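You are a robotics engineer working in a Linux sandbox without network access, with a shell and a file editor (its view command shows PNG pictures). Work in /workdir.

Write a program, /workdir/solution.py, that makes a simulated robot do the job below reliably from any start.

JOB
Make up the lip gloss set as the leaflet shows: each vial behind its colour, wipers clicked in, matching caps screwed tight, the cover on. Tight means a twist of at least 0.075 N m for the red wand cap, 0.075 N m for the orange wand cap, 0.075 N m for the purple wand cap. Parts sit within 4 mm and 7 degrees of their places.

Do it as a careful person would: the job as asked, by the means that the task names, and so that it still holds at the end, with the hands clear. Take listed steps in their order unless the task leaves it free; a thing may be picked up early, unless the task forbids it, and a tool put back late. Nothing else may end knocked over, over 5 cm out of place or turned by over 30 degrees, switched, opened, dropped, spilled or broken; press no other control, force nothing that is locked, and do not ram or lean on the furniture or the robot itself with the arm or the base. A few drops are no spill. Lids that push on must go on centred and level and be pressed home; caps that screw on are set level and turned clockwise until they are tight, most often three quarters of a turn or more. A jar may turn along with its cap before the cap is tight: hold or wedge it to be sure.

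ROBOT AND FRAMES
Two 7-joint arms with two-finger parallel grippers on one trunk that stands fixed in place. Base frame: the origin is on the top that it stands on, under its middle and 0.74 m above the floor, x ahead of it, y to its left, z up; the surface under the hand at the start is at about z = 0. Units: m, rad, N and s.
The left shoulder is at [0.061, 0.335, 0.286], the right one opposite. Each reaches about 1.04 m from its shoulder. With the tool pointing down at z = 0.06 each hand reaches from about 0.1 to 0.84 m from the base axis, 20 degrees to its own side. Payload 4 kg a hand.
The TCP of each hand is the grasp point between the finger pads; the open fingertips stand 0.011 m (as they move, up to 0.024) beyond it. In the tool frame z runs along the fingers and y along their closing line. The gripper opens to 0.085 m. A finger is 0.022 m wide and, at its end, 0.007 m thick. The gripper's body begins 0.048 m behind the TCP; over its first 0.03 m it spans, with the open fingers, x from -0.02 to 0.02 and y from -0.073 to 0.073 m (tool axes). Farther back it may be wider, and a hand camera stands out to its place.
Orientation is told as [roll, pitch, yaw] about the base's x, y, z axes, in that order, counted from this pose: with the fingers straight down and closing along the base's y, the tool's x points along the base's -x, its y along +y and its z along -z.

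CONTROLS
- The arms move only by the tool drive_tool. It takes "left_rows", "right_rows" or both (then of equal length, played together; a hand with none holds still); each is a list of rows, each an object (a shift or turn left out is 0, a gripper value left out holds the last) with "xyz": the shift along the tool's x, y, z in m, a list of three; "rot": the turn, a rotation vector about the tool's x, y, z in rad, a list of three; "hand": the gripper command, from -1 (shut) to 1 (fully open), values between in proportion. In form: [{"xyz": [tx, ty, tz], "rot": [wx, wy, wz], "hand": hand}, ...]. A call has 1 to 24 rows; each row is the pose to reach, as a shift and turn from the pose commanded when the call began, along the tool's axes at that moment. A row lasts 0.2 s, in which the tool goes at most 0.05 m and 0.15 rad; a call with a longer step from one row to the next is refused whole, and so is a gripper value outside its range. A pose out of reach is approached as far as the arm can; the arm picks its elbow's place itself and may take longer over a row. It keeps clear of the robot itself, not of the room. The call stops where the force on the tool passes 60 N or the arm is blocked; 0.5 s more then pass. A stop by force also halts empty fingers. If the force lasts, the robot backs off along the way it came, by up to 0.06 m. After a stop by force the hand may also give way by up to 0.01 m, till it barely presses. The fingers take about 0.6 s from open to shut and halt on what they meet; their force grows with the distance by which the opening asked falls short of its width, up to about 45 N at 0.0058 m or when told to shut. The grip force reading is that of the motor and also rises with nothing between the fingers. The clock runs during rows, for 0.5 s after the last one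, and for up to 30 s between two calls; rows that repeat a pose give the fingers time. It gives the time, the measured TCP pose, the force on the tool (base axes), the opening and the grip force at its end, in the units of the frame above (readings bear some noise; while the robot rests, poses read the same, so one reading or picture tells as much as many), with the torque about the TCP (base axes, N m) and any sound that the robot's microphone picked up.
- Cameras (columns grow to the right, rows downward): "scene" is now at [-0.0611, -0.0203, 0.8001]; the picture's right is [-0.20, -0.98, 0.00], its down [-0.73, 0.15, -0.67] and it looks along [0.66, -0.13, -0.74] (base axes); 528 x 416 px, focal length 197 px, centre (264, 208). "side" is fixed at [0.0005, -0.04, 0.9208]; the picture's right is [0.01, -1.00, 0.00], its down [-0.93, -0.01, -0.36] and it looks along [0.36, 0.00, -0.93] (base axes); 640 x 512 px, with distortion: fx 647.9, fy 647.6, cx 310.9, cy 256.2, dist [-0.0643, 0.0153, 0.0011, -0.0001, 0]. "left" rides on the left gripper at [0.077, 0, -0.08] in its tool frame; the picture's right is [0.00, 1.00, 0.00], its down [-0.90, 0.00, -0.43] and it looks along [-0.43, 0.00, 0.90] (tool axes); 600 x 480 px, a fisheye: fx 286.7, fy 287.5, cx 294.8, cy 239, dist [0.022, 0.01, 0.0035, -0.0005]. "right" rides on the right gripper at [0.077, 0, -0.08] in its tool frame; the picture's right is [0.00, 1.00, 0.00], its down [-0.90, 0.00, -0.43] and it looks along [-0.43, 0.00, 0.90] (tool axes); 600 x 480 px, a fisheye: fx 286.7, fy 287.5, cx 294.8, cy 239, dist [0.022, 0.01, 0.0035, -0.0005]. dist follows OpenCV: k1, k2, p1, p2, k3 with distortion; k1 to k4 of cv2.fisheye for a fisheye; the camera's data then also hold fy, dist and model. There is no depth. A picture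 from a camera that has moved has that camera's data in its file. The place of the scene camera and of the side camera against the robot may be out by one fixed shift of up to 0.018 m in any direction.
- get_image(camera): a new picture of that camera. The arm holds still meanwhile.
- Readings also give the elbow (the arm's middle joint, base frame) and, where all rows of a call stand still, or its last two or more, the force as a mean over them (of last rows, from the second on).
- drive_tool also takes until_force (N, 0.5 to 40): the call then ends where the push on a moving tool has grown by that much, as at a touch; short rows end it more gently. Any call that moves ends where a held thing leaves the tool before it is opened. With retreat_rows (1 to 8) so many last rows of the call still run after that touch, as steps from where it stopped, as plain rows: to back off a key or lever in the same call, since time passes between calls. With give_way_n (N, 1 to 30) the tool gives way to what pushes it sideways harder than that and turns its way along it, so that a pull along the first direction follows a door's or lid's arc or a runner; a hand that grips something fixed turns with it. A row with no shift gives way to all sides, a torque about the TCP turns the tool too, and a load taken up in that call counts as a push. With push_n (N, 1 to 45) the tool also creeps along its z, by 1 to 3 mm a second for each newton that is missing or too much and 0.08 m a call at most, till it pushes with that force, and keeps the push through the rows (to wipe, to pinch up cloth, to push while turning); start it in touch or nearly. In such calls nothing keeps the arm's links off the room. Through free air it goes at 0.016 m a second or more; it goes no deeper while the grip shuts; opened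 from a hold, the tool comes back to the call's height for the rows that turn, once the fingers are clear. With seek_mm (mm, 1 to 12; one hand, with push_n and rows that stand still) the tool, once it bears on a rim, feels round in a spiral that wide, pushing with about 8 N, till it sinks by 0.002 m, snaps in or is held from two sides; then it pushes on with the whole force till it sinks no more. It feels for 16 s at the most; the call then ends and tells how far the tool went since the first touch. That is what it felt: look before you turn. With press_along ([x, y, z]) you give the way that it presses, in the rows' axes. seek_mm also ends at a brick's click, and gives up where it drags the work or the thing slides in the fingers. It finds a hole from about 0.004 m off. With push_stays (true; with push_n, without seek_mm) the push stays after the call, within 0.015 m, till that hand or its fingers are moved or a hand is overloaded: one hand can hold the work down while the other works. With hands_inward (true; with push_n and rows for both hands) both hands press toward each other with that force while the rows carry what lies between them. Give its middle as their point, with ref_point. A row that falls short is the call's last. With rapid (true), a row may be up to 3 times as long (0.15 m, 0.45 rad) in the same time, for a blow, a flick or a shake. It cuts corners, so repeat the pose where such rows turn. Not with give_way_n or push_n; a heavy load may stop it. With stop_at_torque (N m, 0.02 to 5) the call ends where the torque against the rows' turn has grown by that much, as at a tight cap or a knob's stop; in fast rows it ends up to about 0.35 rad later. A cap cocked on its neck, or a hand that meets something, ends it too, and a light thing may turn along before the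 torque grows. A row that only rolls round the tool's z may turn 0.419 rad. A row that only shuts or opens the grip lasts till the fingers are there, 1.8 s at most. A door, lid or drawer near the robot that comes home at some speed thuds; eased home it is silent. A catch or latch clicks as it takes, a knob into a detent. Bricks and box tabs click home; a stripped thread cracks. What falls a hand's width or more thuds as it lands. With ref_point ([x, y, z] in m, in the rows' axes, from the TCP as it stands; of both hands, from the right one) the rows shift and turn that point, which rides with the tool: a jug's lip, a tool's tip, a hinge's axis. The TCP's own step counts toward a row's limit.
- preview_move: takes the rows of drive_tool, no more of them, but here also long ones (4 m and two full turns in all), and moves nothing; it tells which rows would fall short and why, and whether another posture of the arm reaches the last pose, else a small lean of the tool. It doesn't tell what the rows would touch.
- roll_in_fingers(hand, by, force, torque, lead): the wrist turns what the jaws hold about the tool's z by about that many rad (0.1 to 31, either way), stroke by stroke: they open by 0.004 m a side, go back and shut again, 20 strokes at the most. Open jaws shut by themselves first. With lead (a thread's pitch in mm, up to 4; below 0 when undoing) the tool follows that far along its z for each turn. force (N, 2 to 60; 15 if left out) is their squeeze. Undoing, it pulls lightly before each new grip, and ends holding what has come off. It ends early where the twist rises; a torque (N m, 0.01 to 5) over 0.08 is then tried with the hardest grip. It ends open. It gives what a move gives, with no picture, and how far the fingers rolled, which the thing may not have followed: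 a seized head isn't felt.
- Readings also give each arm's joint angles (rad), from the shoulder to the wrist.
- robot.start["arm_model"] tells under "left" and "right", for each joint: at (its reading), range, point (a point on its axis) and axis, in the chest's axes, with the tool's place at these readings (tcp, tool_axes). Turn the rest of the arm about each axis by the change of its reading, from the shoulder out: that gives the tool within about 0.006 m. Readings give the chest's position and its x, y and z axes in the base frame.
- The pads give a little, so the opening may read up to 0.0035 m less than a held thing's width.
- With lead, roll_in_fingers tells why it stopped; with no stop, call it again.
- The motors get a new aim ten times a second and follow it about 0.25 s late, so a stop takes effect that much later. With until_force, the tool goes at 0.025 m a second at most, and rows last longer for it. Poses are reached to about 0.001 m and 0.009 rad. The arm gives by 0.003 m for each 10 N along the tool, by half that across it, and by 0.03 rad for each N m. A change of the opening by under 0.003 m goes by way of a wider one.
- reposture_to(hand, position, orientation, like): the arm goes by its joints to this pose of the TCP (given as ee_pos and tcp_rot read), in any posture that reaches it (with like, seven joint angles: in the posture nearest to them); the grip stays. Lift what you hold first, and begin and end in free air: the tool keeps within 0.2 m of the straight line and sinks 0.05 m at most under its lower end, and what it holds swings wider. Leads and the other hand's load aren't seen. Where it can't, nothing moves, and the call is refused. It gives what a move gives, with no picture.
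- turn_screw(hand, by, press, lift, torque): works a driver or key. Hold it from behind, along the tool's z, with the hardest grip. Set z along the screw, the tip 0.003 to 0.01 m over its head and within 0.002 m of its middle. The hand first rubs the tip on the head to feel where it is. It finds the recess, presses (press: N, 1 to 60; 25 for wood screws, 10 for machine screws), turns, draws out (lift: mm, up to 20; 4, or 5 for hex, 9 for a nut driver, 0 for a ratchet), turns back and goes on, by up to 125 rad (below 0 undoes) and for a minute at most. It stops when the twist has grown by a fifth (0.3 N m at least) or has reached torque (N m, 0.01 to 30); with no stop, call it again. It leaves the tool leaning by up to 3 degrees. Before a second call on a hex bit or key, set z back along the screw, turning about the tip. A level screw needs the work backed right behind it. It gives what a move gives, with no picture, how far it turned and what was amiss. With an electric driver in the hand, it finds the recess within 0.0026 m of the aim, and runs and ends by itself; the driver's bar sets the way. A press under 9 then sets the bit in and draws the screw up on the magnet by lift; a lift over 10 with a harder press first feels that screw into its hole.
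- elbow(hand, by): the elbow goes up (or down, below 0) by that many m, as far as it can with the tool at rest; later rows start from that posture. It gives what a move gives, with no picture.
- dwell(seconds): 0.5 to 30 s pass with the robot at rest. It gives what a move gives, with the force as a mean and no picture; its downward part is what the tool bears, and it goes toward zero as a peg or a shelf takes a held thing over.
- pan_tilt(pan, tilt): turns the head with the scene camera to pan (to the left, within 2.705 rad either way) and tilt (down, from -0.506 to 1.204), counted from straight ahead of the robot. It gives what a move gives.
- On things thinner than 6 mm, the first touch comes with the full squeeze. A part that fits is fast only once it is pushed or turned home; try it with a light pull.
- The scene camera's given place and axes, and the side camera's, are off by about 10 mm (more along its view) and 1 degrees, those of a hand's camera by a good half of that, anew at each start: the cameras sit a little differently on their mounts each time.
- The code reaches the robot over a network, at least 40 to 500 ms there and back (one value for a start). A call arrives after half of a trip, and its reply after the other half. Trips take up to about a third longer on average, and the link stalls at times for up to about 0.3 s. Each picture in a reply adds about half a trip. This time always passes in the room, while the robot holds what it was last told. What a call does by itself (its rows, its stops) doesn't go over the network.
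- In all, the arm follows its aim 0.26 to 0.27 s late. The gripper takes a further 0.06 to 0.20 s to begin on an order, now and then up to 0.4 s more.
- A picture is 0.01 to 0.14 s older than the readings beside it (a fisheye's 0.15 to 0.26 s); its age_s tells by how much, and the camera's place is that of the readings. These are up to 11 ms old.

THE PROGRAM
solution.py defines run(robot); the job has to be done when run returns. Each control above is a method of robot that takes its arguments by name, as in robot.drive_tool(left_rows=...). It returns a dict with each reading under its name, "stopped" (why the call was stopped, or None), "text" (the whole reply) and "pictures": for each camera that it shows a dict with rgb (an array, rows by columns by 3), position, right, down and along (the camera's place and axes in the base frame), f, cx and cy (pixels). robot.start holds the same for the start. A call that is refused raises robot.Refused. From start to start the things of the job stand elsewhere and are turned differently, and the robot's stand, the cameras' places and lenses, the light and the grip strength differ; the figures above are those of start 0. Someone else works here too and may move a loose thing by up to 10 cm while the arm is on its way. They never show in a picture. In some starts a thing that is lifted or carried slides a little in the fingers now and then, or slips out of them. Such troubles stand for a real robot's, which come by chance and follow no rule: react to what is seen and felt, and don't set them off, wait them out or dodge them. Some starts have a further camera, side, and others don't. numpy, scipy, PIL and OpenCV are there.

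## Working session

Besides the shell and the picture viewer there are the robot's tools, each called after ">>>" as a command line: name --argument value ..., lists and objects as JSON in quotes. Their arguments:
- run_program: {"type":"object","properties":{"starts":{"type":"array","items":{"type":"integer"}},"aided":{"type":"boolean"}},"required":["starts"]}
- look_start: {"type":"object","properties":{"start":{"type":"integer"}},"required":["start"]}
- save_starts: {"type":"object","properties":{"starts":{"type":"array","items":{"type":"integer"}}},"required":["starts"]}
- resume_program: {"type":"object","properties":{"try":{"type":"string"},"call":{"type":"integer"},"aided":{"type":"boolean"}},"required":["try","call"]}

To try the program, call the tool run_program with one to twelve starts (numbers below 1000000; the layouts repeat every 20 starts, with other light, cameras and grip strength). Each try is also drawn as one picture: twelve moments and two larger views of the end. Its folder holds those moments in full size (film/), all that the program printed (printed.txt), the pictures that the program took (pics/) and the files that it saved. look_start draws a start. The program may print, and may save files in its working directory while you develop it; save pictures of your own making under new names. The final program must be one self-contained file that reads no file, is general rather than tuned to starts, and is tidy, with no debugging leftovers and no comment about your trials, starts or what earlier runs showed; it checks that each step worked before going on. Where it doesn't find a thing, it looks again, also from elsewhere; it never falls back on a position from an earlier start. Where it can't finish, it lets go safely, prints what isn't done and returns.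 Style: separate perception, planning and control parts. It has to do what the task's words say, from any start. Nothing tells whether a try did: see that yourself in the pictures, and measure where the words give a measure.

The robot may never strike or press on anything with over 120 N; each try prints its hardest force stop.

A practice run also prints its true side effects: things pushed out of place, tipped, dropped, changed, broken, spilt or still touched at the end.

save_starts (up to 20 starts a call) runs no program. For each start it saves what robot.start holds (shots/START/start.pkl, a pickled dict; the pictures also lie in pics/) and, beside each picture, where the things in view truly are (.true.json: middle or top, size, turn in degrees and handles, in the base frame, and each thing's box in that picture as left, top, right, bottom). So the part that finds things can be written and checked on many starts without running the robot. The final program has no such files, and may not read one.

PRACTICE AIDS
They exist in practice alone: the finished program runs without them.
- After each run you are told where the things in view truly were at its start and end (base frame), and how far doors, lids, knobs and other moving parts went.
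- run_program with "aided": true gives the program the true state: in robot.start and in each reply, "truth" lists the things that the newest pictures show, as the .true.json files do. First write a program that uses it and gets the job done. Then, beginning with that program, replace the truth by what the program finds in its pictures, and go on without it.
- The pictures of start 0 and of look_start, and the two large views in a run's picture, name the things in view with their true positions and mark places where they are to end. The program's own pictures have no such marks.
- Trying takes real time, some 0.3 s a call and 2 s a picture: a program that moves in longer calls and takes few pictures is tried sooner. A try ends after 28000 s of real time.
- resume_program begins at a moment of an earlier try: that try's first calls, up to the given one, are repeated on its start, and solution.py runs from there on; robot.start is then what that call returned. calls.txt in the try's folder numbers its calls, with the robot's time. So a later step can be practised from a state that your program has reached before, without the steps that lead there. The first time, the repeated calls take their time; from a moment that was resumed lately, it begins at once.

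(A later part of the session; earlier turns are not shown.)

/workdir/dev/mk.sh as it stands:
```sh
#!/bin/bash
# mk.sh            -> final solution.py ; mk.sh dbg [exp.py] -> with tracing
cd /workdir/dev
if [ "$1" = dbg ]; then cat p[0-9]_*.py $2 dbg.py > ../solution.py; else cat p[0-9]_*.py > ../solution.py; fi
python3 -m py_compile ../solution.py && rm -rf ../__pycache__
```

```bash
cd /workdir/dev && cat p6_job.py
```

```text
# ======================================================================================
# The job
# ======================================================================================

ATTEMPTS = 8
SWEEP = ((0.33, 0.36, 3.1), (0.30, 0.20, 2.9), (0.27, 0.04, 2.6), (0.25, 0.04, 1.6), (0.31, 0.20, 1.6))
SEARCH_SPOTS = lattice(np.arange(0.10, 0.63, 0.13), np.arange(-0.52, 0.66, 0.13), [0.02])
HOVER = 0.014
LIFT = 0.02
PRESS_OPENING = 0.004
SCREW_OPENING = 0.032


class Worker:
    """Moves the arms about, looks at things, takes them up and sets them down."""

    def __init__(self, robot):
        self.link = Link(robot)
        self.arms = [Arm(self.link, side) for side in SIDES]
        self.scene = Scene()
        self.planner = Planner(self.scene, self.arms)
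        self.active = self.arms[0]

    def unfold(self):
        """Draw the hands back and down, out from under the shelf, and park them."""
        for arm in self.arms:
            x, y = arm.pose[:2, 3]
            arm.reposture(arm.joints, frame((min(x, 0.30), y, 0.18), arm.pose[:3, :3]))
            arm.reposture(arm.reach.posture(arm.reach.park))

    def move(self, arm, goal):
        """Rise above the parts and cross over to above a pose."""
        space = self.planner.space(arm)
        if not arm.is_at(space.body.aloft(arm.pose)):
            arm.glide(space.body.aloft(arm.aim))
        if not arm.is_at(space.body.aloft(goal)):
            route = space.route(arm.joints, space.body.aloft(goal))
            if route is None:
                raise Setback(f"the {arm.side} arm has no clear way")
            for joints in route:
                arm.reposture(joints)

    def travel(self, arm, goal):
        if arm is not self.active:
            self.move(self.active, self.active.reach.park)
            self.active = arm
        with self.planner.trying(goal):
            self.move(arm, goal)

    def free_arms(self):
        """The arms that may be sent to look, the active one first."""
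        return [self.active] + [arm for arm in self.arms if arm is not self.active and not self.active.load]

    def look_at(self, points, screens, views, arms):
        arm, tool = self.planner.close_view(arms, points, screens, views)
        if tool is None:
            return []
        self.travel(arm, tool)
        return [arm.look()]

    def sweep(self, arm):
        """Pictures of an arm's half of the table."""
        views, side = [], np.sign(arm.reach.shoulder[1])
        for tool in [arm.reach.park] + [tool_pose((x, side * y, 0.18), side * yaw) for x, y, yaw in SWEEP]:
            self.travel(arm, tool)
            views.append(arm.look())
        return views

    def calibrate(self, arm):
        """Learn a hand camera's mount, and the stand's pose, from pictures of the stand."""
        stand, fits = self.scene.stand, []
        for tool in self.planner.calibration_views(arm):
            self.travel(arm, tool)
            fits.append(sight_stand(stand.model, arm.look(), stand.middle))
        sound = [fit for fit in fits if fit.support > stand.model.least_support]
        pose = calibrate_mount(arm.camera, stand.model.standing, sound) if len(sound) >= 4 else None
        if pose is None:
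            if sound:
                self.scene.put(stand, on_table(sound[-1].pose))
            raise Setback(f"the {arm.side} camera's pictures of the stand disagree")
        self.scene.put(stand, pose, [fit.edges[0].view for fit in sound])
        return list(stand.views)

    def sightings(self, thing):
        """Search the table for a lost thing, outward from where it was last known to be.
        Pauses at each sighting; if the search is taken up again, that one was false."""
        views, decoys, spots, centre = [], [], list(SEARCH_SPOTS), thing.last_place
        while spots:
            here = self.active.pose[:3, 3]
            spot = spots.pop(np.argmin([length(s - centre) + 0.4 * length(s - here) for s in spots]))
            near = [view for view in views if length(view.eye - spot) < 0.27 and view.shows([spot])[0]]
            if len(near) < 3:
                views = nearest_views(views, spot, count=12) + self.look_at([spot], (), near, self.free_arms())
                if len(views) > 1 and self.scene.locate(thing, nearest_views(views, spot, count=5), decoys=decoys):
                    decoys += [box.grown(0.005) for box in thing.boxes]
                    yield
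        raise Setback(f"the {thing.name} is nowhere to be seen")

    def inspect(self, thing):
        """Measure a thing's pose from close by, and catch up with changes around it."""
        sightings = self.sightings(thing)
        for _ in range(6):
            if thing.pose is None:
                next(sightings)
            expected, views = thing.middle, []
            points = apply(thing.pose, thing.model.landmarks)
            for k in range(2 if tilt(thing.pose) < 0.1 else 3):
                views += self.look_at(points, self.scene.screens(thing), views, self.free_arms()[:1 if k else 2])
            if not self.scene.track(thing, views):
                self.scene.lose(thing)
            elif length(thing.middle - expected) < 0.03:
                return
        raise Setback(f"the {thing.name} could not be measured")

    def take(self, thing, pick):
        arm = pick.arm
        self.travel(arm, pick.tool)
        with self.planner.trying(pick.tool):
            arm.set_opening(pick.grip.opening)
            depth = max(box.corners()[:, 2].max() for box in thing.boxes) - Solid(finger_boxes(arm.opening)).lowest(pick.tool)
            arm.descend(raised(pick.tool, depth + HOVER))
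        planned = thing.pose
        if not self.scene.confirm(thing, arm.look()):
            raise Setback(f"the {thing.name} is no longer where it was")
        tool = shift(*thing.middle - apply(planned, thing.model.standing.middle)) @ pick.tool
        with self.planner.trying(pick.tool):
            arm.descend(tool)
            arm.settle(tool, tolerance=0.0007)
            arm.grasp(thing, pick.grip)
        self.scene.lose(thing)
        arm.glide(raised(arm.aim, LIFT), 0.006)

    def placing(self, arm, goals):
        """The tool pose that brings the load to the first of some goals that it can be brought to."""
        load = arm.load
        for goal in goals:
            cost, tool = self.planner.placing(arm, load.thing, load.pose, load.grip.opening, goal)
            if cost < np.inf:
                return tool
        raise Setback(f"the {arm.side} hand can't bring the {load.thing.name} to its place")

    def measure_load(self, arm, view):
        load = arm.load
        fit = refine_held(load.thing.model, view.tool @ load.pose, view.unloaded(), self.scene.screens(load.thing),
                          load.overlap)
        if fit.support > 0.4:
            load.pose = inverse(view.tool) @ fit.pose

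    def lower(self, arm, goal, seat):
        """Lower the load to a pose, lining it up anew just before it enters and before the close fit begins.
        Where it lands on a rim, feel for the way in.  Returns whether it has come to rest at the pose."""
        tool, foot = goal @ inverse(arm.load.pose), arm.load.pose[:3, 3]
        stages = sorted({seat.entry, seat.catch}, reverse=True)
        for height in stages:
            if arm.feel(raised(tool, height + 0.004), step=0.004):
                break
            arm.settle(raised(tool, height + 0.004), foot)
        else:
            if not arm.feel(raised(tool, -0.011), seat.force):
                return False
        for _ in stages:
            if arm.pose[2, 3] > tool[2, 3] + seat.rest:
                arm.grope()
        return arm.pose[2, 3] < tool[2, 3] + seat.rest

    def let_go(self, arm, pose):
        arm.load.thing.last_axis = pose[:3, 0]
        self.scene.put(arm.load.thing, pose)
        arm.release()

    def set_down(self, arm, goals):
        """Carry the load to one of some poses away from the stand, low if the way is clear, and leave it there."""
        tool = self.placing(arm, goals)
        above = raised(tool, LIFT)
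        if above[:3, 0] @ arm.aim[:3, 0] > 0.4 and self.planner.space(arm).admits(paced(arm.aim, above, 0.01), 0.005):
            with self.planner.trying(tool):
                arm.glide(above, 0.01)
        else:
            self.travel(arm, tool)
        self.lower(arm, tool @ arm.load.pose, OPEN_SEAT)
        self.let_go(arm, tool @ arm.load.pose)

    def hover(self, arm, seat):
        """Hold the load just over a seat, having seen that the stand is still there.
        Returns the load's pose in the seat, turned as it is held."""
        stand = self.scene.stand
        for _ in range(3):
            tool = self.placing(arm, [raised(stand.pose @ seat.pose, seat.rest)])
            self.travel(arm, tool)
            if not arm.feel(raised(tool, seat.entry + arm.load.overlap + 0.006 - seat.rest), step=0.005):
                view = arm.look()
                self.measure_load(arm, view)
                if self.scene.confirm(stand, view.unloaded() if arm.load.thing is self.scene.cover else view):
                    held = arm.pose @ arm.load.pose
                    return max(equivalents(arm.load.thing.model, stand.pose @ seat.pose),
                               key=lambda pose: pose[:3, 0] @ held[:3, 0])
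            self.inspect(stand)
        raise Setback("the stand is not where it was")

    def insert(self, arm, seat):
        for _ in range(2):
            goal = self.hover(arm, seat)
            if self.lower(arm, goal, seat):
                self.let_go(arm, raised(goal, (arm.pose @ arm.load.pose)[2, 3] - goal[2, 3]))
                return
        raise Setback(f"the {arm.load.thing.name} does not go in")

    def put_back(self):
        if self.active.load:
            self.set_down(self.active, self.planner.resting_places(self.active.load))

    def relocate(self, thing, places):
        """Move a thing to the first of some places that a hand can bring it to.  Returns whether there was one."""
        plan = self.planner.staging(thing, places, self.active)
        if plan:
            pick, place = plan
            self.take(thing, pick)
            self.set_down(pick.arm, [place])
        return plan is not None

    def shove(self, thing):
        """Push a fallen part into the open.  Returns whether there was a way to do so."""
        plan = self.planner.shove(thing) if tilt(thing.pose) > 0.3 else None
        if plan:
            arm, start, end = plan
            self.travel(arm, start)
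            with self.planner.trying(start):
                arm.set_opening(0.0)
                arm.descend(start)
                arm.descend(end)
            self.scene.put(thing, shift(*end[:3, 3] - start[:3, 3]) @ thing.pose)
        return plan is not None

    def rearrange(self, thing):
        """Move the stand or the cover to the nearest free place that suits it.  Returns whether there was one."""
        self.inspect(thing)
        places = self.planner.free_places(thing, turn(z=heading(thing.pose)))
        moved = self.relocate(thing, filter(self.planner.workable, places) if thing is self.scene.stand else places)
        if moved:
            self.inspect(thing)
        return moved

    def make_room(self, part):
        """Move the cover or the stand away from a part that it crowds.  Returns whether one was moved."""
        crowding = [thing for thing in (self.scene.cover, self.scene.stand)
                    if thing is not part and thing.pose is not None
                    and Solid(thing.model.boxes).gap(thing.pose, Solid(part.boxes)) < 0.02]
        return any(map(self.rearrange, crowding))

    def find_stand(self):
        if self.scene.stand.pose is None:
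            self.inspect(self.scene.stand)
        return self.scene.stand

    def make_stand_workable(self):
        """Move the stand if the hands can't work on it.  Returns whether it was moved."""
        stand = self.find_stand()
        return not self.planner.workable(stand.pose, most_cost=3.0) and self.rearrange(stand)

    def reach_onto(self, thing, height, opening, arms, twist=0.0):
        """Bring an empty hand straight over a seated thing.  Returns the arm and the tool pose at
        which the fingertips are at the given height."""
        choice = self.planner.overhead(thing, height, opening, arms, twist)
        if choice is None:
            self.make_stand_workable()
            raise Setback(f"no hand can come down on the {thing.name}")
        arm, tool = choice
        self.travel(arm, tool)
        arm.set_opening(opening)
        arm.descend(raised(tool, 0.025))
        if not self.scene.confirm(self.scene.stand, arm.look()):
            raise Setback("the stand is no longer where it was")
        return arm, tool


class Job(Worker):
    """The steps of the job.  Each looks first, does what is still to do, and checks the result."""

    def __init__(self, robot):
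        super().__init__(robot)
        self.views = []
        self.sockets = {}

    def steps(self):
        yield "unfold the arms", self.unfold
        yield "survey the table", self.survey
        for arm in self.arms[::-1]:
            yield f"calibrate the {arm.side} camera", lambda arm=arm: self.views.extend(self.calibrate(arm))
        yield "find the parts", lambda: self.scene.locate_all(self.views)
        yield "bring the stand within reach", self.prepare_stand
        yield "read the stand's labels", self.read_stand
        for step, words in ((self.fit_vial, "stand the {} vial behind its colour"),
                            (self.fit_wiper, "click a wiper into the {} vial"), (self.fit_cap, "screw the {} cap tight")):
            for colour in COLOURS:
                yield words.format(colour), partial(step, colour)
        yield "put the cover on", self.fit_cover

    def attempt(self, step):
        for remaining in reversed(range(ATTEMPTS)):
            try:
                self.put_back()
                return step()
            except Setback as setback:
                if not remaining:
                    raise
                print(f"Trying again: {setback}")

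    def survey(self):
        """Get a first idea of where the leaflet and the stand are."""
        scene = self.scene
        self.views = [view for arm in self.arms for view in self.sweep(arm)]
        scene.leaflet.pose = sight_leaflet(scene.leaflet.model, self.views)
        fit = max((sight_stand(scene.stand.model, view) for view in self.views), key=lambda fit: fit.support)
        if fit.support < scene.stand.model.least_support:
            raise Setback("the stand is nowhere to be seen")
        scene.put(scene.stand, on_table(fit.pose))

    def prepare_stand(self):
        """Bring the stand within reach.  If it has moved, calibrate anew where the cameras see it better."""
        self.make_stand_workable()
        if not any(view in self.views for view in self.scene.stand.views):
            for arm in self.arms[::-1]:
                self.calibrate(arm)
        self.views.clear()

    def read_stand(self):
        """Tell the stand's front from its back, and note which socket lies behind which colour."""
        stand = self.find_stand()
        views, screens = list(stand.views), self.scene.screens(stand)
        for spin in 2 * spins(2):
            for _ in range(2):
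                clarity, colours = read_labels(stand.pose, views, screens)
                if clarity > 0.12:
                    self.sockets = dict(zip(colours, SOCKETS))
                    return
                stand.turn_round()
            labels = apply(stand.pose @ spin, lattice(SOCKETS, [-STAND_HALF[1] - 0.001], [LABEL_LEVEL]))
            eaves = block(*np.add(STAND_HALF, 0.005), STAND_TOP, STAND_TOP + 0.001).moved(stand.pose)
            views += self.look_at(labels, [eaves, *screens], views[-1:], self.free_arms())
        self.inspect(stand)
        raise Setback("the stand's labels can't be read")

    def install(self, part, seat):
        """Bring a part to its seat, unless it is seen there already."""
        stand = self.find_stand()
        self.inspect(part)
        if not seat.holds(stand.pose, part.pose):
            goal = raised(stand.pose @ seat.pose, seat.rest)
            pick = self.planner.pick(part, goal, self.active)
            if pick is None:
                if (self.make_stand_workable() or self.relocate(part, self.planner.lying_places(part, goal))
                        or self.shove(part) or self.make_room(part)):
                    raise Setback(f"the {part.name} could not be brought to its place in one move")
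                raise Setback(f"no hand can take hold of the {part.name}")
            self.take(part, pick)
            self.insert(pick.arm, seat)
            self.inspect(part)
        if not seat.holds(stand.pose, part.pose):
            raise Setback(f"the {part.name} is not in its place")
        self.scene.seat(part)

    def fit_vial(self, colour):
        self.install(self.scene.vials[colour], vial_seat(self.sockets[colour]))

    def fit_wiper(self, colour):
        wiper, seat, snaps = self.scene.wipers[colour], wiper_seat(self.sockets[colour]), self.link.snaps
        self.install(wiper, seat)
        arm, tool = self.reach_onto(wiper, seat.pose[2, 3] + WIPER_HEIGHT, PRESS_OPENING, self.free_arms())
        for force in (8, 16, 24):
            arm.feel(raised(tool, -0.012), force)
            home = abs(arm.pose[2, 3] - tool[2, 3]) < 0.0013
            if home and self.link.snaps > snaps:
                break
        arm.set_opening(SCREW_OPENING)
        if not home:
            raise Setback(f"the {colour} vial's wiper has not clicked in")
        wiper.pose = shift(*wiper.pose[:2, 3], seat.pose[2, 3])
        self.scene.seat(wiper)

    def fit_cap(self, colour):
        cap, seat = self.scene.caps[colour], cap_seat(self.sockets[colour])
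        self.install(cap, seat)
        arm, tool = self.reach_onto(cap, seat.pose[2, 3] + 0.019, SCREW_OPENING, self.arms[::-1], twist=1.0)
        arm.descend(tool)
        arm.settle(tool, tolerance=0.0007)
        turned = arm.spin(16.0)
        askew = cap.pose[2, 3] - turned / (2 * np.pi) * THREAD_PITCH > seat.pose[2, 3] + 0.002
        if askew:
            arm.spin(-turned - 2.0)
        tight = not askew and arm.tighten(2 * CAP_RADIUS)
        arm.set_opening(SCREW_OPENING)
        self.inspect(cap)
        if not tight or cap.pose[2, 3] > seat.pose[2, 3] + 0.0022:
            raise Setback(f"the {colour} cap is not screwed down tight")
        self.scene.seat(cap)

    def fit_cover(self):
        self.install(self.scene.cover, cover_seat())

    def withdraw(self):
        """Put back what is held and park the hand; failing that, set it down on the spot and rise."""
        try:
            self.attempt(lambda: self.move(self.active, self.active.reach.park))
        except Setback:
            with suppress(Setback):
                if self.active.load:
                    self.active.feel(raised(self.active.aim, -self.active.aim[2, 3]), step=0.004)
                    self.active.release()
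                self.active.glide(self.planner.space(self.active).body.aloft(self.active.aim))


def run(robot):
    job = Job(robot)
    steps = list(job.steps())
    try:
        while steps:
            job.attempt(steps[0][1])
            steps.pop(0)
        print("The set is made up.")
    except Setback as setback:
        print(f"Stopped, as {setback}.  Still to do: {'; '.join(words for words, _ in steps)}.")
    finally:
        job.withdraw()
```

```bash
cd /workdir/dev && cat p3_scene.py; export OMP_NUM_THREADS=1; (python3 t8.py 0 1 2 3 4 5 6 7 8 9 > /tmp/t8a.txt 2>&1 &) ; python3 t8.py 10 11 12 13 14 15 16 17 18 19 > /tmp/t8b.txt 2>&1; sleep 20; cat /tmp/t8a.txt /tmp/t8b.txt
```

```text
# ======================================================================================
# Perception: what is known of the scene
# ======================================================================================

NEAREST_LEAFLET = shift(0.33, -0.04)


@dataclass(eq=False)
class Thing:
    """A thing with its pose, which is None while it is lost or held, and the views that showed it."""
    name: str
    model: Model
    pose: np.ndarray = None
    views: tuple = ()
    last_place: tuple = (0.3, 0.0, 0.0)
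    last_axis: tuple = (1.0, 0.0, 0.0)
    doubted_at: np.ndarray = None

    @property
    def middle(self):
        return apply(self.pose, self.model.standing.middle)

    @property
    def boxes(self):
        return [box.moved(self.pose) for box in self.model.boxes]

    def turn_round(self):
        """Swap the front and the back, which its outline does not tell apart."""
        self.pose = self.pose @ turn(z=np.pi)
        self.last_axis = self.pose[:3, 0]


def room_boxes(leaflet):
    """The robot's fixed parts, the shelf over the leaflet, the walls behind it and to its left,
    and a safety margin round all of it but its foot."""
    x, y = leaflet[:2, 3]
    shoulders = [block(0.055, 0.055, 0, 0.34).moved(shift(0.061, side * 0.335)) for side in (1, -1)]
    corners = [((-0.2, -0.045, 0), (0.05, 0.045, 0.9)), ((x - 0.02, -1, 0.64), (1, 1, 1)),
               ((x + 0.22, -1, 0), (1, 1, 1)), ((-1, y + 0.60, 0), (1, 1, 1))]
    margin = block(0, LEAFLET_HALF, 0.07, LEAFLET_HEIGHT).grown(0.013).moved(leaflet @ turn(y=LEAFLET_LEAN))
    return [*shoulders, *(Box(np.eye(4), low, high) for low, high in corners), margin]


class Scene:
    """The things of the job, kept up to date from views."""

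    def __init__(self):
        pegs = [block(PEG_RADIUS, PEG_RADIUS, 0, PEG_TOP).moved(shift(*peg)) for peg in PEGS]
        self.leaflet = Thing("leaflet", leaflet_model(), NEAREST_LEAFLET)
        self.stand = Thing("stand", stand_model())
        self.vials = {colour: Thing(f"{colour} vial", vial_model(colour)) for colour in COLOURS}
        self.wipers = {colour: Thing("wiper", wiper_model()) for colour in COLOURS}
        self.caps = {colour: Thing(f"{colour} cap", cap_model(colour)) for colour in COLOURS}
        self.cover = Thing("cover", cover_model())
        self.vial_board = Thing("vial board", board_model(VIAL_FELT_HALF, *pegs))
        self.wand_board = Thing("wand board", board_model(WAND_FELT_HALF, Box(np.eye(4), *RACK_CORNERS)))
        self.parts = [*self.vials.values(), *self.caps.values(), *self.wipers.values(), self.cover]
        self.seated = {}

    def known(self):
        things = (self.leaflet, self.stand, *self.parts, self.vial_board, self.wand_board)
        return [thing for thing in things if (self.stand if thing in self.seated else thing).pose is not None]

    def screens(self, thing):
        """Boxes that may hide a thing; they are wide enough to blot out its twins and the leaflet's pictures."""
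        margins = {thing.name: 0.005, self.leaflet.name: 0.012}
        exempt = [thing, self.cover, *(self.seated if thing is self.stand else ())]
        return [box.grown(margins.get(other.name, 0.0005)) for other in self.known() if other not in exempt
                for box in other.boxes if box.high[2] > BOARD_TOP]

    def put(self, thing, pose, views=()):
        """Note a thing's pose; what is seated in the stand moves with it."""
        if thing.model.symmetry == 2 and thing.last_axis @ pose[:3, 0] < 0:
            pose = pose @ turn(z=np.pi)
        thing.pose = on_table(pose) if thing is self.stand else thing.model.settled(pose)
        thing.views, thing.last_place, thing.last_axis = tuple(views), thing.middle, pose[:3, 0]
        if thing is self.stand:
            for part, seat in self.seated.items():
                part.pose = thing.pose @ seat

    def seat(self, thing, seated=True):
        """Note whether a part rides with the stand."""
        self.seated.pop(thing, None)
        if seated:
            self.seated[thing] = inverse(self.stand.pose) @ thing.pose
        self.stand.model.standing.riders = [box.grown(0.0005).moved(seat) for part, seat in self.seated.items()
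                                            if part is not self.cover for box in part.model.boxes]

    def lose(self, thing):
        self.seat(thing, False)
        thing.pose = None

    def barred(self, thing):
        """Boxes in which a thing's middle can't be: the leaflet's footprint, the rack and, for the stand, the boards."""
        boxes = [Box(self.leaflet.pose, (0.012, -LEAFLET_HALF, -1), (LEAFLET_DEPTH, LEAFLET_HALF, 1))]
        for board in (self.vial_board, self.wand_board):
            if board is not thing and board.pose is not None:
                boxes += [box.grown(0.022 if thing is self.stand else -0.005) for box in board.boxes]
        return boxes

    def locate(self, thing, views, near=None, sure=False, decoys=()):
        """Find a thing in views, outside the decoy boxes, and note its pose.  Returns whether it was found."""
        screens, barred = [*self.screens(thing), *decoys], [*self.barred(thing), *decoys]
        fit = search(thing.model, views, screens, barred, thing.pose, near)
        if fit is None or (sure and fit.support < thing.model.sure_support):
            return False
        self.put(thing, fit.pose, [edges.view for edges in fit.edges])
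        return True

    def touch_up(self, thing, views):
        self.put(thing, refine(thing.model, thing.pose, views, self.screens(thing), 5).pose, views)

    def locate_all(self, views):
        self.put(self.leaflet, sight_leaflet(self.leaflet.model, views))
        for part in self.parts:
            self.locate(part, views)
        for board, parts in ((self.vial_board, self.vials), (self.wand_board, self.caps)):
            near = np.median([part.last_place for part in parts.values()], 0)
            if self.locate(board, views, near) and apply(inverse(board.pose), near)[1] > 0:
                board.turn_round()

    def missing(self, thing, views):
        """Whether views that show a thing's place fail to show the thing there."""
        shape, screens = thing.model.shape(thing.pose), self.screens(thing)
        fit = fit_shape(shape, thing.pose, views, freedom(0.0003, 0.0003, spin=0.003), screens, 2)
        return len(np.concatenate(fit.hits)) >= 16 and fit.support < 0.7 * thing.model.least_support

    def track(self, thing, views):
        """Find a thing again in close views, and follow the things around it that have been moved.
        Returns whether it was found."""
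        for other in self.known():
            distance = length((other.middle - thing.middle)[:2])
            if other is not thing and other not in self.seated and distance < 0.17:
                beneath = other is self.stand and distance < 0.06
                if self.missing(other, views):
                    self.locate(other, views, other.middle, sure=not beneath)
                elif beneath:
                    self.touch_up(other, views)
        self.seat(thing, False)
        return self.locate(thing, views)

    def confirm(self, thing, view):
        """Whether a new view still shows a thing in its place; if so it joins the fit of its pose.
        A doubt is not raised twice in a row where a closer look has found the thing unmoved."""
        cleared = thing.doubted_at is not None and length(thing.middle - thing.doubted_at) < 0.003
        thing.doubted_at = None
        if not self.missing(thing, [view]):
            self.touch_up(thing, [*thing.views[-4:], view])
        elif not cleared:
            thing.doubted_at = thing.middle
        return thing.doubted_at is None


0 sweep 15 moves 66s cal 26 121s cpu 1 vi:l20L0/1.1 vi:l21L0/1.1 vi:l20L0/1.0 wi:l21L0/1.5 wi:l22L0/1.6 wi:l22L0/2.3 ca:r15R0/1.0 ca:r15R0/1.2 ca:r16R0/1.0 co:r12R0/1.0 cpu 7
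1 sweep 15 moves 67s cal 26 120s cpu 1 vi:l19L0/1.0 vi:l20L0/0.8 vi:l20L0/0.9 wi:l21L20/2.3 wi:l21L20/2.2 wi:l23L20/3.1 ca:r16R0/1.0 ca:r15R0/1.1 ca:r16R0/1.1 co:r13R0/1.1 cpu 7
2 sweep 15 moves 66s cal 26 123s cpu 1 
   RELOC 0 [209. 256.   0.] [  0.   0. -68.] -> [300.   0.   0.] [  0.   0. -68.] ('left', Grip(width=0.036, force=38, height=0.019, lean=25, shy=0, yaw=0.0, twist=0.0, aside=0.0, play=0.015), np.float64(1.1)) cpu 0
 vi:l19L0/1.1 vi:l21L0/1.0 vi:l20L0/0.9 wi:l21L0/1.3 wi:l22L0/1.3 wi:l23L0/1.4 ca:r16R20/1.5 ca:r16R0/1.0 ca:r16R0/1.3 co:r14R0/1.0 cpu 6
3 sweep 15 moves 67s cal 26 132s cpu 1 
   RELOC 0 [166. 360.   0.] [  0.   0. -73.] -> [240. 100.   0.] [  0.   0. -73.] ('left', Grip(width=0.061, force=38, height=0.028, lean=35, shy=-0.006, yaw=90, twist=0.0, aside=0.0, play=0.011), np.float64(1.6)) cpu 0
 vi:l20L0/1.0 vi:l20L0/0.8 vi:l20L0/0.9 wi:l21L0/1.3 wi:l22L0/1.2 wi:l22L0/1.8 ca:r16R0/1.0 ca:r15R0/1.2 ca:r16R0/1.1 co:r13R0/1.1 cpu 7
4 sweep 15 moves 66s cal 33 151s cpu 3 
   RELOC 0 [112.  13.   0.] [ 0.  0. 78.] -> [300.  20.   0.] [ 0.  0. 78.] ('left', Grip(width=0.061, force=38, height=0.028, lean=35, shy=-0.006, yaw=90, twist=0.0, aside=0.0, play=0.011), np.float64(2.0)) cpu 0
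 vi:l20L0/1.0 vi:l20L0/0.9 vi:l20L0/0.8 wi:l23L20/2.2 wi:l20L20/2.2 wi:l20L0/1.6 ca:r17R20/1.5 ca:r15R0/1.1 ca:r16R0/1.0 co:r12R0/0.9 cpu 6
5 sweep 15 moves 67s cal 26 120s cpu 1 vi:l20L0/1.0 vi:l20L0/0.9 vi:l20L20/1.4 wi:l21L20/2.2 wi:l21L20/2.3 wi:l20L0/1.6 ca:r15R0/1.1 ca:r15R0/1.3 ca:r16R0/1.2 co:r13R0/1.2 cpu 7
6 sweep 15 moves 61s cal 26 116s cpu 1 vi:l19L0/0.8 vi:l20L0/0.8 vi:l20L0/0.7 wi:l23L20/2.1 wi:l24L20/2.1 wi:l21R0/1.9 ca:r16R20/1.4 ca:r16R20/1.5 ca:r18R20/1.4 co:r13R0/0.8 cpu 6
7 sweep 15 moves 67s cal 26 121s cpu 1 vi:l20L0/1.2 vi:l20L0/0.7 vi:l20L0/0.9 wi:l21L0/2.0 wi:l21L20/2.2 wi:l21L20/2.2 ca:r16R0/1.0 ca:r15R0/1.2 ca:r16R0/1.2 co:r13R0/1.0 cpu 6
8 sweep 15 moves 65s cal 26 120s cpu 1 vi:l20L0/0.8 vi:l21L0/0.8 vi:l20L0/1.0 wi:l23L20/2.1 wi:l21L20/2.1 wi:l21L20/2.1 ca:r16R20/1.5 ca:r18R20/1.5 ca:r17R20/1.5 co:r13R0/1.0 cpu 6
9 sweep 15 moves 66s cal 26 121s cpu 1 vi:l20L0/0.9 vi:l20L0/0.8 vi:l20L0/0.9 wi:l21L0/1.6 wi:l21L20/2.2 wi:l21L20/2.2 ca:r16R0/1.7 ca:r15R0/1.1 ca:r16R0/1.0 co:r12R0/1.0 cpu 4
10 sweep 15 moves 62s cal 26 115s cpu 1 vi:l20L0/0.9 vi:l21L0/0.8 vi:l20L0/0.9 wi:l23L20/2.1 wi:l22L20/2.2 wi:l20L0/1.9 ca:r19R20/1.4 ca:r16R20/1.5 ca:r18R20/1.4 co:r13R0/0.9 cpu 7
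11 sweep 15 moves 66s cal 26 119s cpu 1 vi:l20L0/1.1 vi:l20L0/0.7 vi:l20L0/0.8 wi:l21L20/2.2 wi:l21L20/2.2 wi:l21L20/2.2 ca:r16R20/1.4 ca:r16R20/1.5 ca:r18R20/1.5 co:r13R0/0.9 cpu 7
12 sweep 15 moves 66s cal 26 121s cpu 1 vi:l20L20/1.7 vi:l20L20/1.2 vi:l20L20/1.2 wi:l24L20/2.1 wi:l23L20/2.1 wi:l23L20/2.1 ca:r15R20/1.4 ca:r16R0/0.9 ca:r18R20/1.5 co:r13R0/0.9 cpu 7
13 sweep 15 moves 62s cal 26 116s cpu 1 vi:l20L0/1.0 vi:l20L0/0.9 vi:l20L0/0.9 wi:l21L20/2.4 wi:l23L0/1.9 wi:l23L0/1.3 ca:r16R0/1.3 ca:r16R20/1.5 ca:r16R20/1.5 co:r14R0/1.0 cpu 7
14 sweep 15 moves 66s cal 27 121s cpu 1 vi:l21L35/2.2 vi:l21L20/1.7 vi:l22L20/1.5 wi:l25L35/2.9 wi:l22R20/3.8 wi:r24R20/3.1 ca:r15R20/1.4 ca:r15R0/1.1 ca:r16R0/0.9 co:r12R0/0.8 cpu 8
15 sweep 15 moves 66s cal 26 119s cpu 1 vi:l20L0/0.9 vi:l21L0/0.8 vi:l20L0/0.7 wi:l24L20/2.2 wi:l22L20/2.2 wi:l20L20/2.2 ca:r17R20/1.5 ca:r16R0/1.0 ca:r16R0/1.6 co:r12R0/1.0 cpu 6
16 sweep 15 moves 66s cal 26 120s cpu 1 vi:l20L0/0.9 vi:l20L0/0.8 vi:l20L0/0.7 wi:l23L20/2.1 wi:l24L20/2.1 wi:l22L20/2.1 ca:r16R20/1.4 ca:r15R20/1.4 ca:r18R20/1.4 co:r12R0/0.9 cpu 6
17 sweep 15 moves 66s cal 27 122s cpu 1 vi:l21L20/1.1 vi:l22L35/1.8 vi:l20L20/1.2 wi:l21L20/2.1 wi:l22L20/2.8 wi:l22R20/3.3 ca:r16R20/1.4 ca:r16R0/0.9 ca:r18R20/1.5 co:r13R0/0.9 cpu 7
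18 sweep 15 moves 66s cal 26 120s cpu 1 vi:l20L0/1.1 vi:l20L0/0.8 vi:l20L0/0.8 wi:l21L20/2.2 wi:l21L20/2.2 wi:l21L20/2.2 ca:r16R20/1.4 ca:r16R0/1.0 ca:r17R20/1.5 co:r13R0/0.9 cpu 6
19 sweep 15 moves 66s cal 26 120s cpu 1 vi:l20L0/0.8 vi:l20L0/0.8 vi:l20L20/1.2 wi:l24L20/2.1 wi:l20L20/2.1 wi:l21R0/2.4 ca:r16R20/1.4 ca:r17R0/1.0 ca:r18R20/1.8 co:r13R0/0.9 cpu 5
```

```bash
cd /workdir/dev && ./mk.sh dbg && mkdir -p bak20 && cp p[0-9]_*.py bak20/ && cat dbg.py sm.sh tq.sh trf.sh xdrop.py; df -h /workdir | tail -1; ls /workdir
```

```text
# ---- development only ----
import warnings; warnings.filterwarnings("ignore",message="Gimbal",module="")
import pickle as _pk, sys as _sys, traceback as _tb, time as _time
_LOG=[]; _F=open('trace.txt','w'); _STATE={'T':{}}
np.set_printoptions(linewidth=200,suppress=True,precision=2)
def note(*a): print(*a,file=_F); _F.flush()
def ps(P): return '%s %s'%(np.round(P[:3,3]*1e3,1),np.round(np.degrees(Rotation.from_matrix(P[:3,:3]).as_euler('xyz')),1))
_call=Link.call
def _logged(self,control,**a):
    _STATE['n']=_STATE.get('n',0)+1
    who='>'.join(f.name for f in _tb.extract_stack()[:-1] if f.filename.endswith('solution.py') and f.name not in('run','drive','attempt','travel','install') and not f.name.startswith(('<','_')))
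    try: r=_call(self,control,**a)
    except Exception as e: note('#%d'%_STATE['n'],who,control,'EXC',e); raise
    if r.get('truth'): _STATE['truth']=r['truth']
    opt={k:(round(v,3) if isinstance(v,float) else v) for k,v in a.items() if not k.endswith('rows') and k not in('like','position','orientation','hand','seconds')}
    if 'clock' in r:
        extra=[x for x in r['text'].split('\n') if not x.startswith(('left_','right_','chest','head','clock','truth')) and 'joints allow' not in x and 'stops so far' not in x]
        for h in SIDES:
            if a.get('hand')==h or h+'_rows' in a or (control=='dwell' and h==_STATE.get('h')):
                _STATE['h']=h
                note('#%d'%_STATE['n'],'t=%.0f'%r['clock'],who,opt or '',h[0].upper(),np.array(r[h+'_ee_pos'])*1e3,r[h+'_tcp_rot'],'F',r[h+'_force'],'T',r[h+'_ft_torque'],'w %.1f'%(r[h+'_gripper_width']*1e3),r[h+'_gripper_force'],'q',np.round(r[h+'_joint angles'],1),'|',' / '.join(extra))
    else: note('#%d'%_STATE['n'],who,'PIC',len(_LOG))
    _STATE['who']=who
    return r
Link.call=_logged
_look0=Arm.look
def _look(self,*a,**k):
    v=_look0(self,*a,**k); v.index=len(_LOG); J=_STATE.get('job')
    _LOG.append(dict(side=self.side,png=cv2.imencode('.png',np.clip(v.rgb/v.camera.gain+.5,0,255).astype(np.uint8))[1],tool=v.tool,opening=v.opening,cam=v.camera.__dict__,truth=_STATE.get('truth'),who=_STATE['who'],call=_STATE['n'],
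        load=[(b.pose,b.low,b.high) for b in v.load],held=self.load and (self.load.thing.name,self.load.pose),scene=J and [(t.name,t.pose) for t in J.scene.known()]))
    return v
Arm.look=_look
_NAMES={'stand':'gloss stand','leaflet':'gloss set leaflet','cover':'clear cover','wiper':'white wiper'}
_OFF={'vial':(0,0,.035),'cap':(0,0,-.0097),'wiper':(0,0,.0075),'cover':(0,0,.049),'stand':(0,0,.015),'leaflet':(.0965,0,.133),'board':(0,0,0)}
def _err(thing,pose):
    n=_NAMES.get(thing.name,thing.name.replace(' cap',' wand cap') if 'cap' in thing.name else thing.name.replace(' vial',' gloss vial'))
    L=[t for t in _STATE.get('truth') or [] if t['name']==n]; c=apply(pose,_OFF[thing.model.kind])
    if not L: return ''
    t=min(L,key=lambda t:length(c-t['centre'])); return 'ERR %s yaw %s tilt %s'%(np.round((c-t['centre'])*1e3,1),t['yaw'],t['tilt'])
_search=search
def search(*a,**k):
    t=_time.process_time(); f=_search(*a,**k); _STATE['fit']='sup %.2f'%f.support if f else 'none'; _STATE['fit']+=' %.1fs'%(_time.process_time()-t); return f
_locate=Scene.locate
def _loc(self,thing,views,*a,**k):
    r=_locate(self,thing,views,*a,**k); note('  LOC',thing.name,[v.index for v in views][:6],r,_STATE['fit'],*((ps(thing.pose),_err(thing,thing.pose)) if r else ())); return r
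Scene.locate=_loc
_confirm=Scene.confirm
def _conf(self,thing,view):
    f=fit_shape(thing.model.shape(thing.pose),thing.pose,[view],freedom(0.0003,0.0003,spin=0.003),self.screens(thing),2)
    r=_confirm(self,thing,view); note('  CONF',thing.name,r,'sup %.2f/%d'%(f.support,len(f.hits[0])),ps(thing.pose),_err(thing,thing.pose)); return r
Scene.confirm=_conf
_rh=refine_held
def refine_held(model,guess,view,*r):
    f=_rh(model,guess,view,*r); th=[a.load.thing for a in _STATE['job'].arms if a.load][0]
    note('  HELD',th.name,'sup %.2f/%d'%(f.support,len(f.hits[0])),'moved',ps(inverse(guess)@f.pose),_err(th,f.pose)); return f
refine_held=refine_held
_sb=Setback.__init__
def _sbi(self,*a): note('  SETBACK',*a); _sb(self,*a)
Setback.__init__=_sbi
_ji=Job.__init__
def _jinit(self,robot): _ji(self,robot); _STATE['job']=self
Job.__init__=_jinit
_run=run
def run(robot):
    _STATE['truth']=robot.start.get('truth'); t=_time.time()
    try: _run(robot)
    except BaseException: note(_tb.format_exc()); raise
    finally: _pk.dump(_LOG,open('log.pkl','wb')); note('END real %.0f cpu %.0f mem %d'%(_time.time()-t,_time.process_time(),__import__('resource').getrusage(0).ru_maxrss/1024))
#!/bin/bash
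# sm.sh run -> short summary of each try
for d in /workdir/runs/$(printf %03d $1)_start*; do echo "== ${d##*_} calls $(wc -l < $d/calls.txt) t=$(tail -1 $d/calls.txt | cut -d' ' -f2) gropes $(grep -c grope $d/trace.txt 2>/dev/null) $(grep END $d/trace.txt 2>/dev/null)"; cut -c1-200 $d/printed.txt | uniq -c | tail -${2:-8}; done
#!/bin/bash
# tq.sh run start 'regex' before after -> condensed trace around a match
./trf.sh $1 $2 | grep -vE "look_at>|settle|>twist|move>glide|set_opening.*w [3-9].* 0\.[0-9] \|" | sed -E "s/\{'until_force': [0-9.]+\}//; s/\{'(push_n|by)[^}]*\}//; s/ \((left|right) hand\): the force on the tool.*//; s/ t=[0-9]+ [a-z_]+>/ /; s/the (left|right) tool went since the first touch/went/" | grep -m1 -B${4:-10} -A${5:-3} -E "$3" | cut -c1-${6:-210}
#!/bin/bash
sed -E 's/ q \[[^]]*\]//; s/ +/ /g; s/\[ /[/g; s/, /,/g; s/; the commanded pose now.*//' /workdir/runs/$(printf %03d $1)_start$2/trace.txt

# ---- experiment: let parts fall in mid-carry ----
_DROP={'done':set(),'rng':None}
_rep=Arm.reposture
def _rep2(self,joints,tool=None):
    if _DROP['rng'] is None: _DROP['rng']=np.random.default_rng(int(self.link.robot.start['pictures']['left']['rgb'].sum()))
    rng=_DROP['rng']
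    if self.load and self.load.thing not in _DROP['done'] and self.load.thing.model.kind!='stand':
        _DROP['done'].add(self.load.thing)
        if rng.random()<{'vial':.4,'wiper':.5,'cap':.6,'cover':1}[self.load.thing.model.kind]:
            since=self.pose; load=self.load
            _rep(self,self.joints+(joints-self.joints)*rng.uniform(.05,.85))
            self.load=None; self.set_opening(self.opening+.012); self.load=load
            note('  DROPPED',load.thing.name,ps(self.pose@load.pose))
            try: _rep(self,joints)
            finally: load.thing.last_place=(since[:3,3]+self.pose[:3,3])/2
    _rep(self,joints,tool)
Arm.reposture=_rep2
/dev/vda        252G  4.8G   77G   6% /
dev
pics
runs
shots
solution.py
start0
view
```

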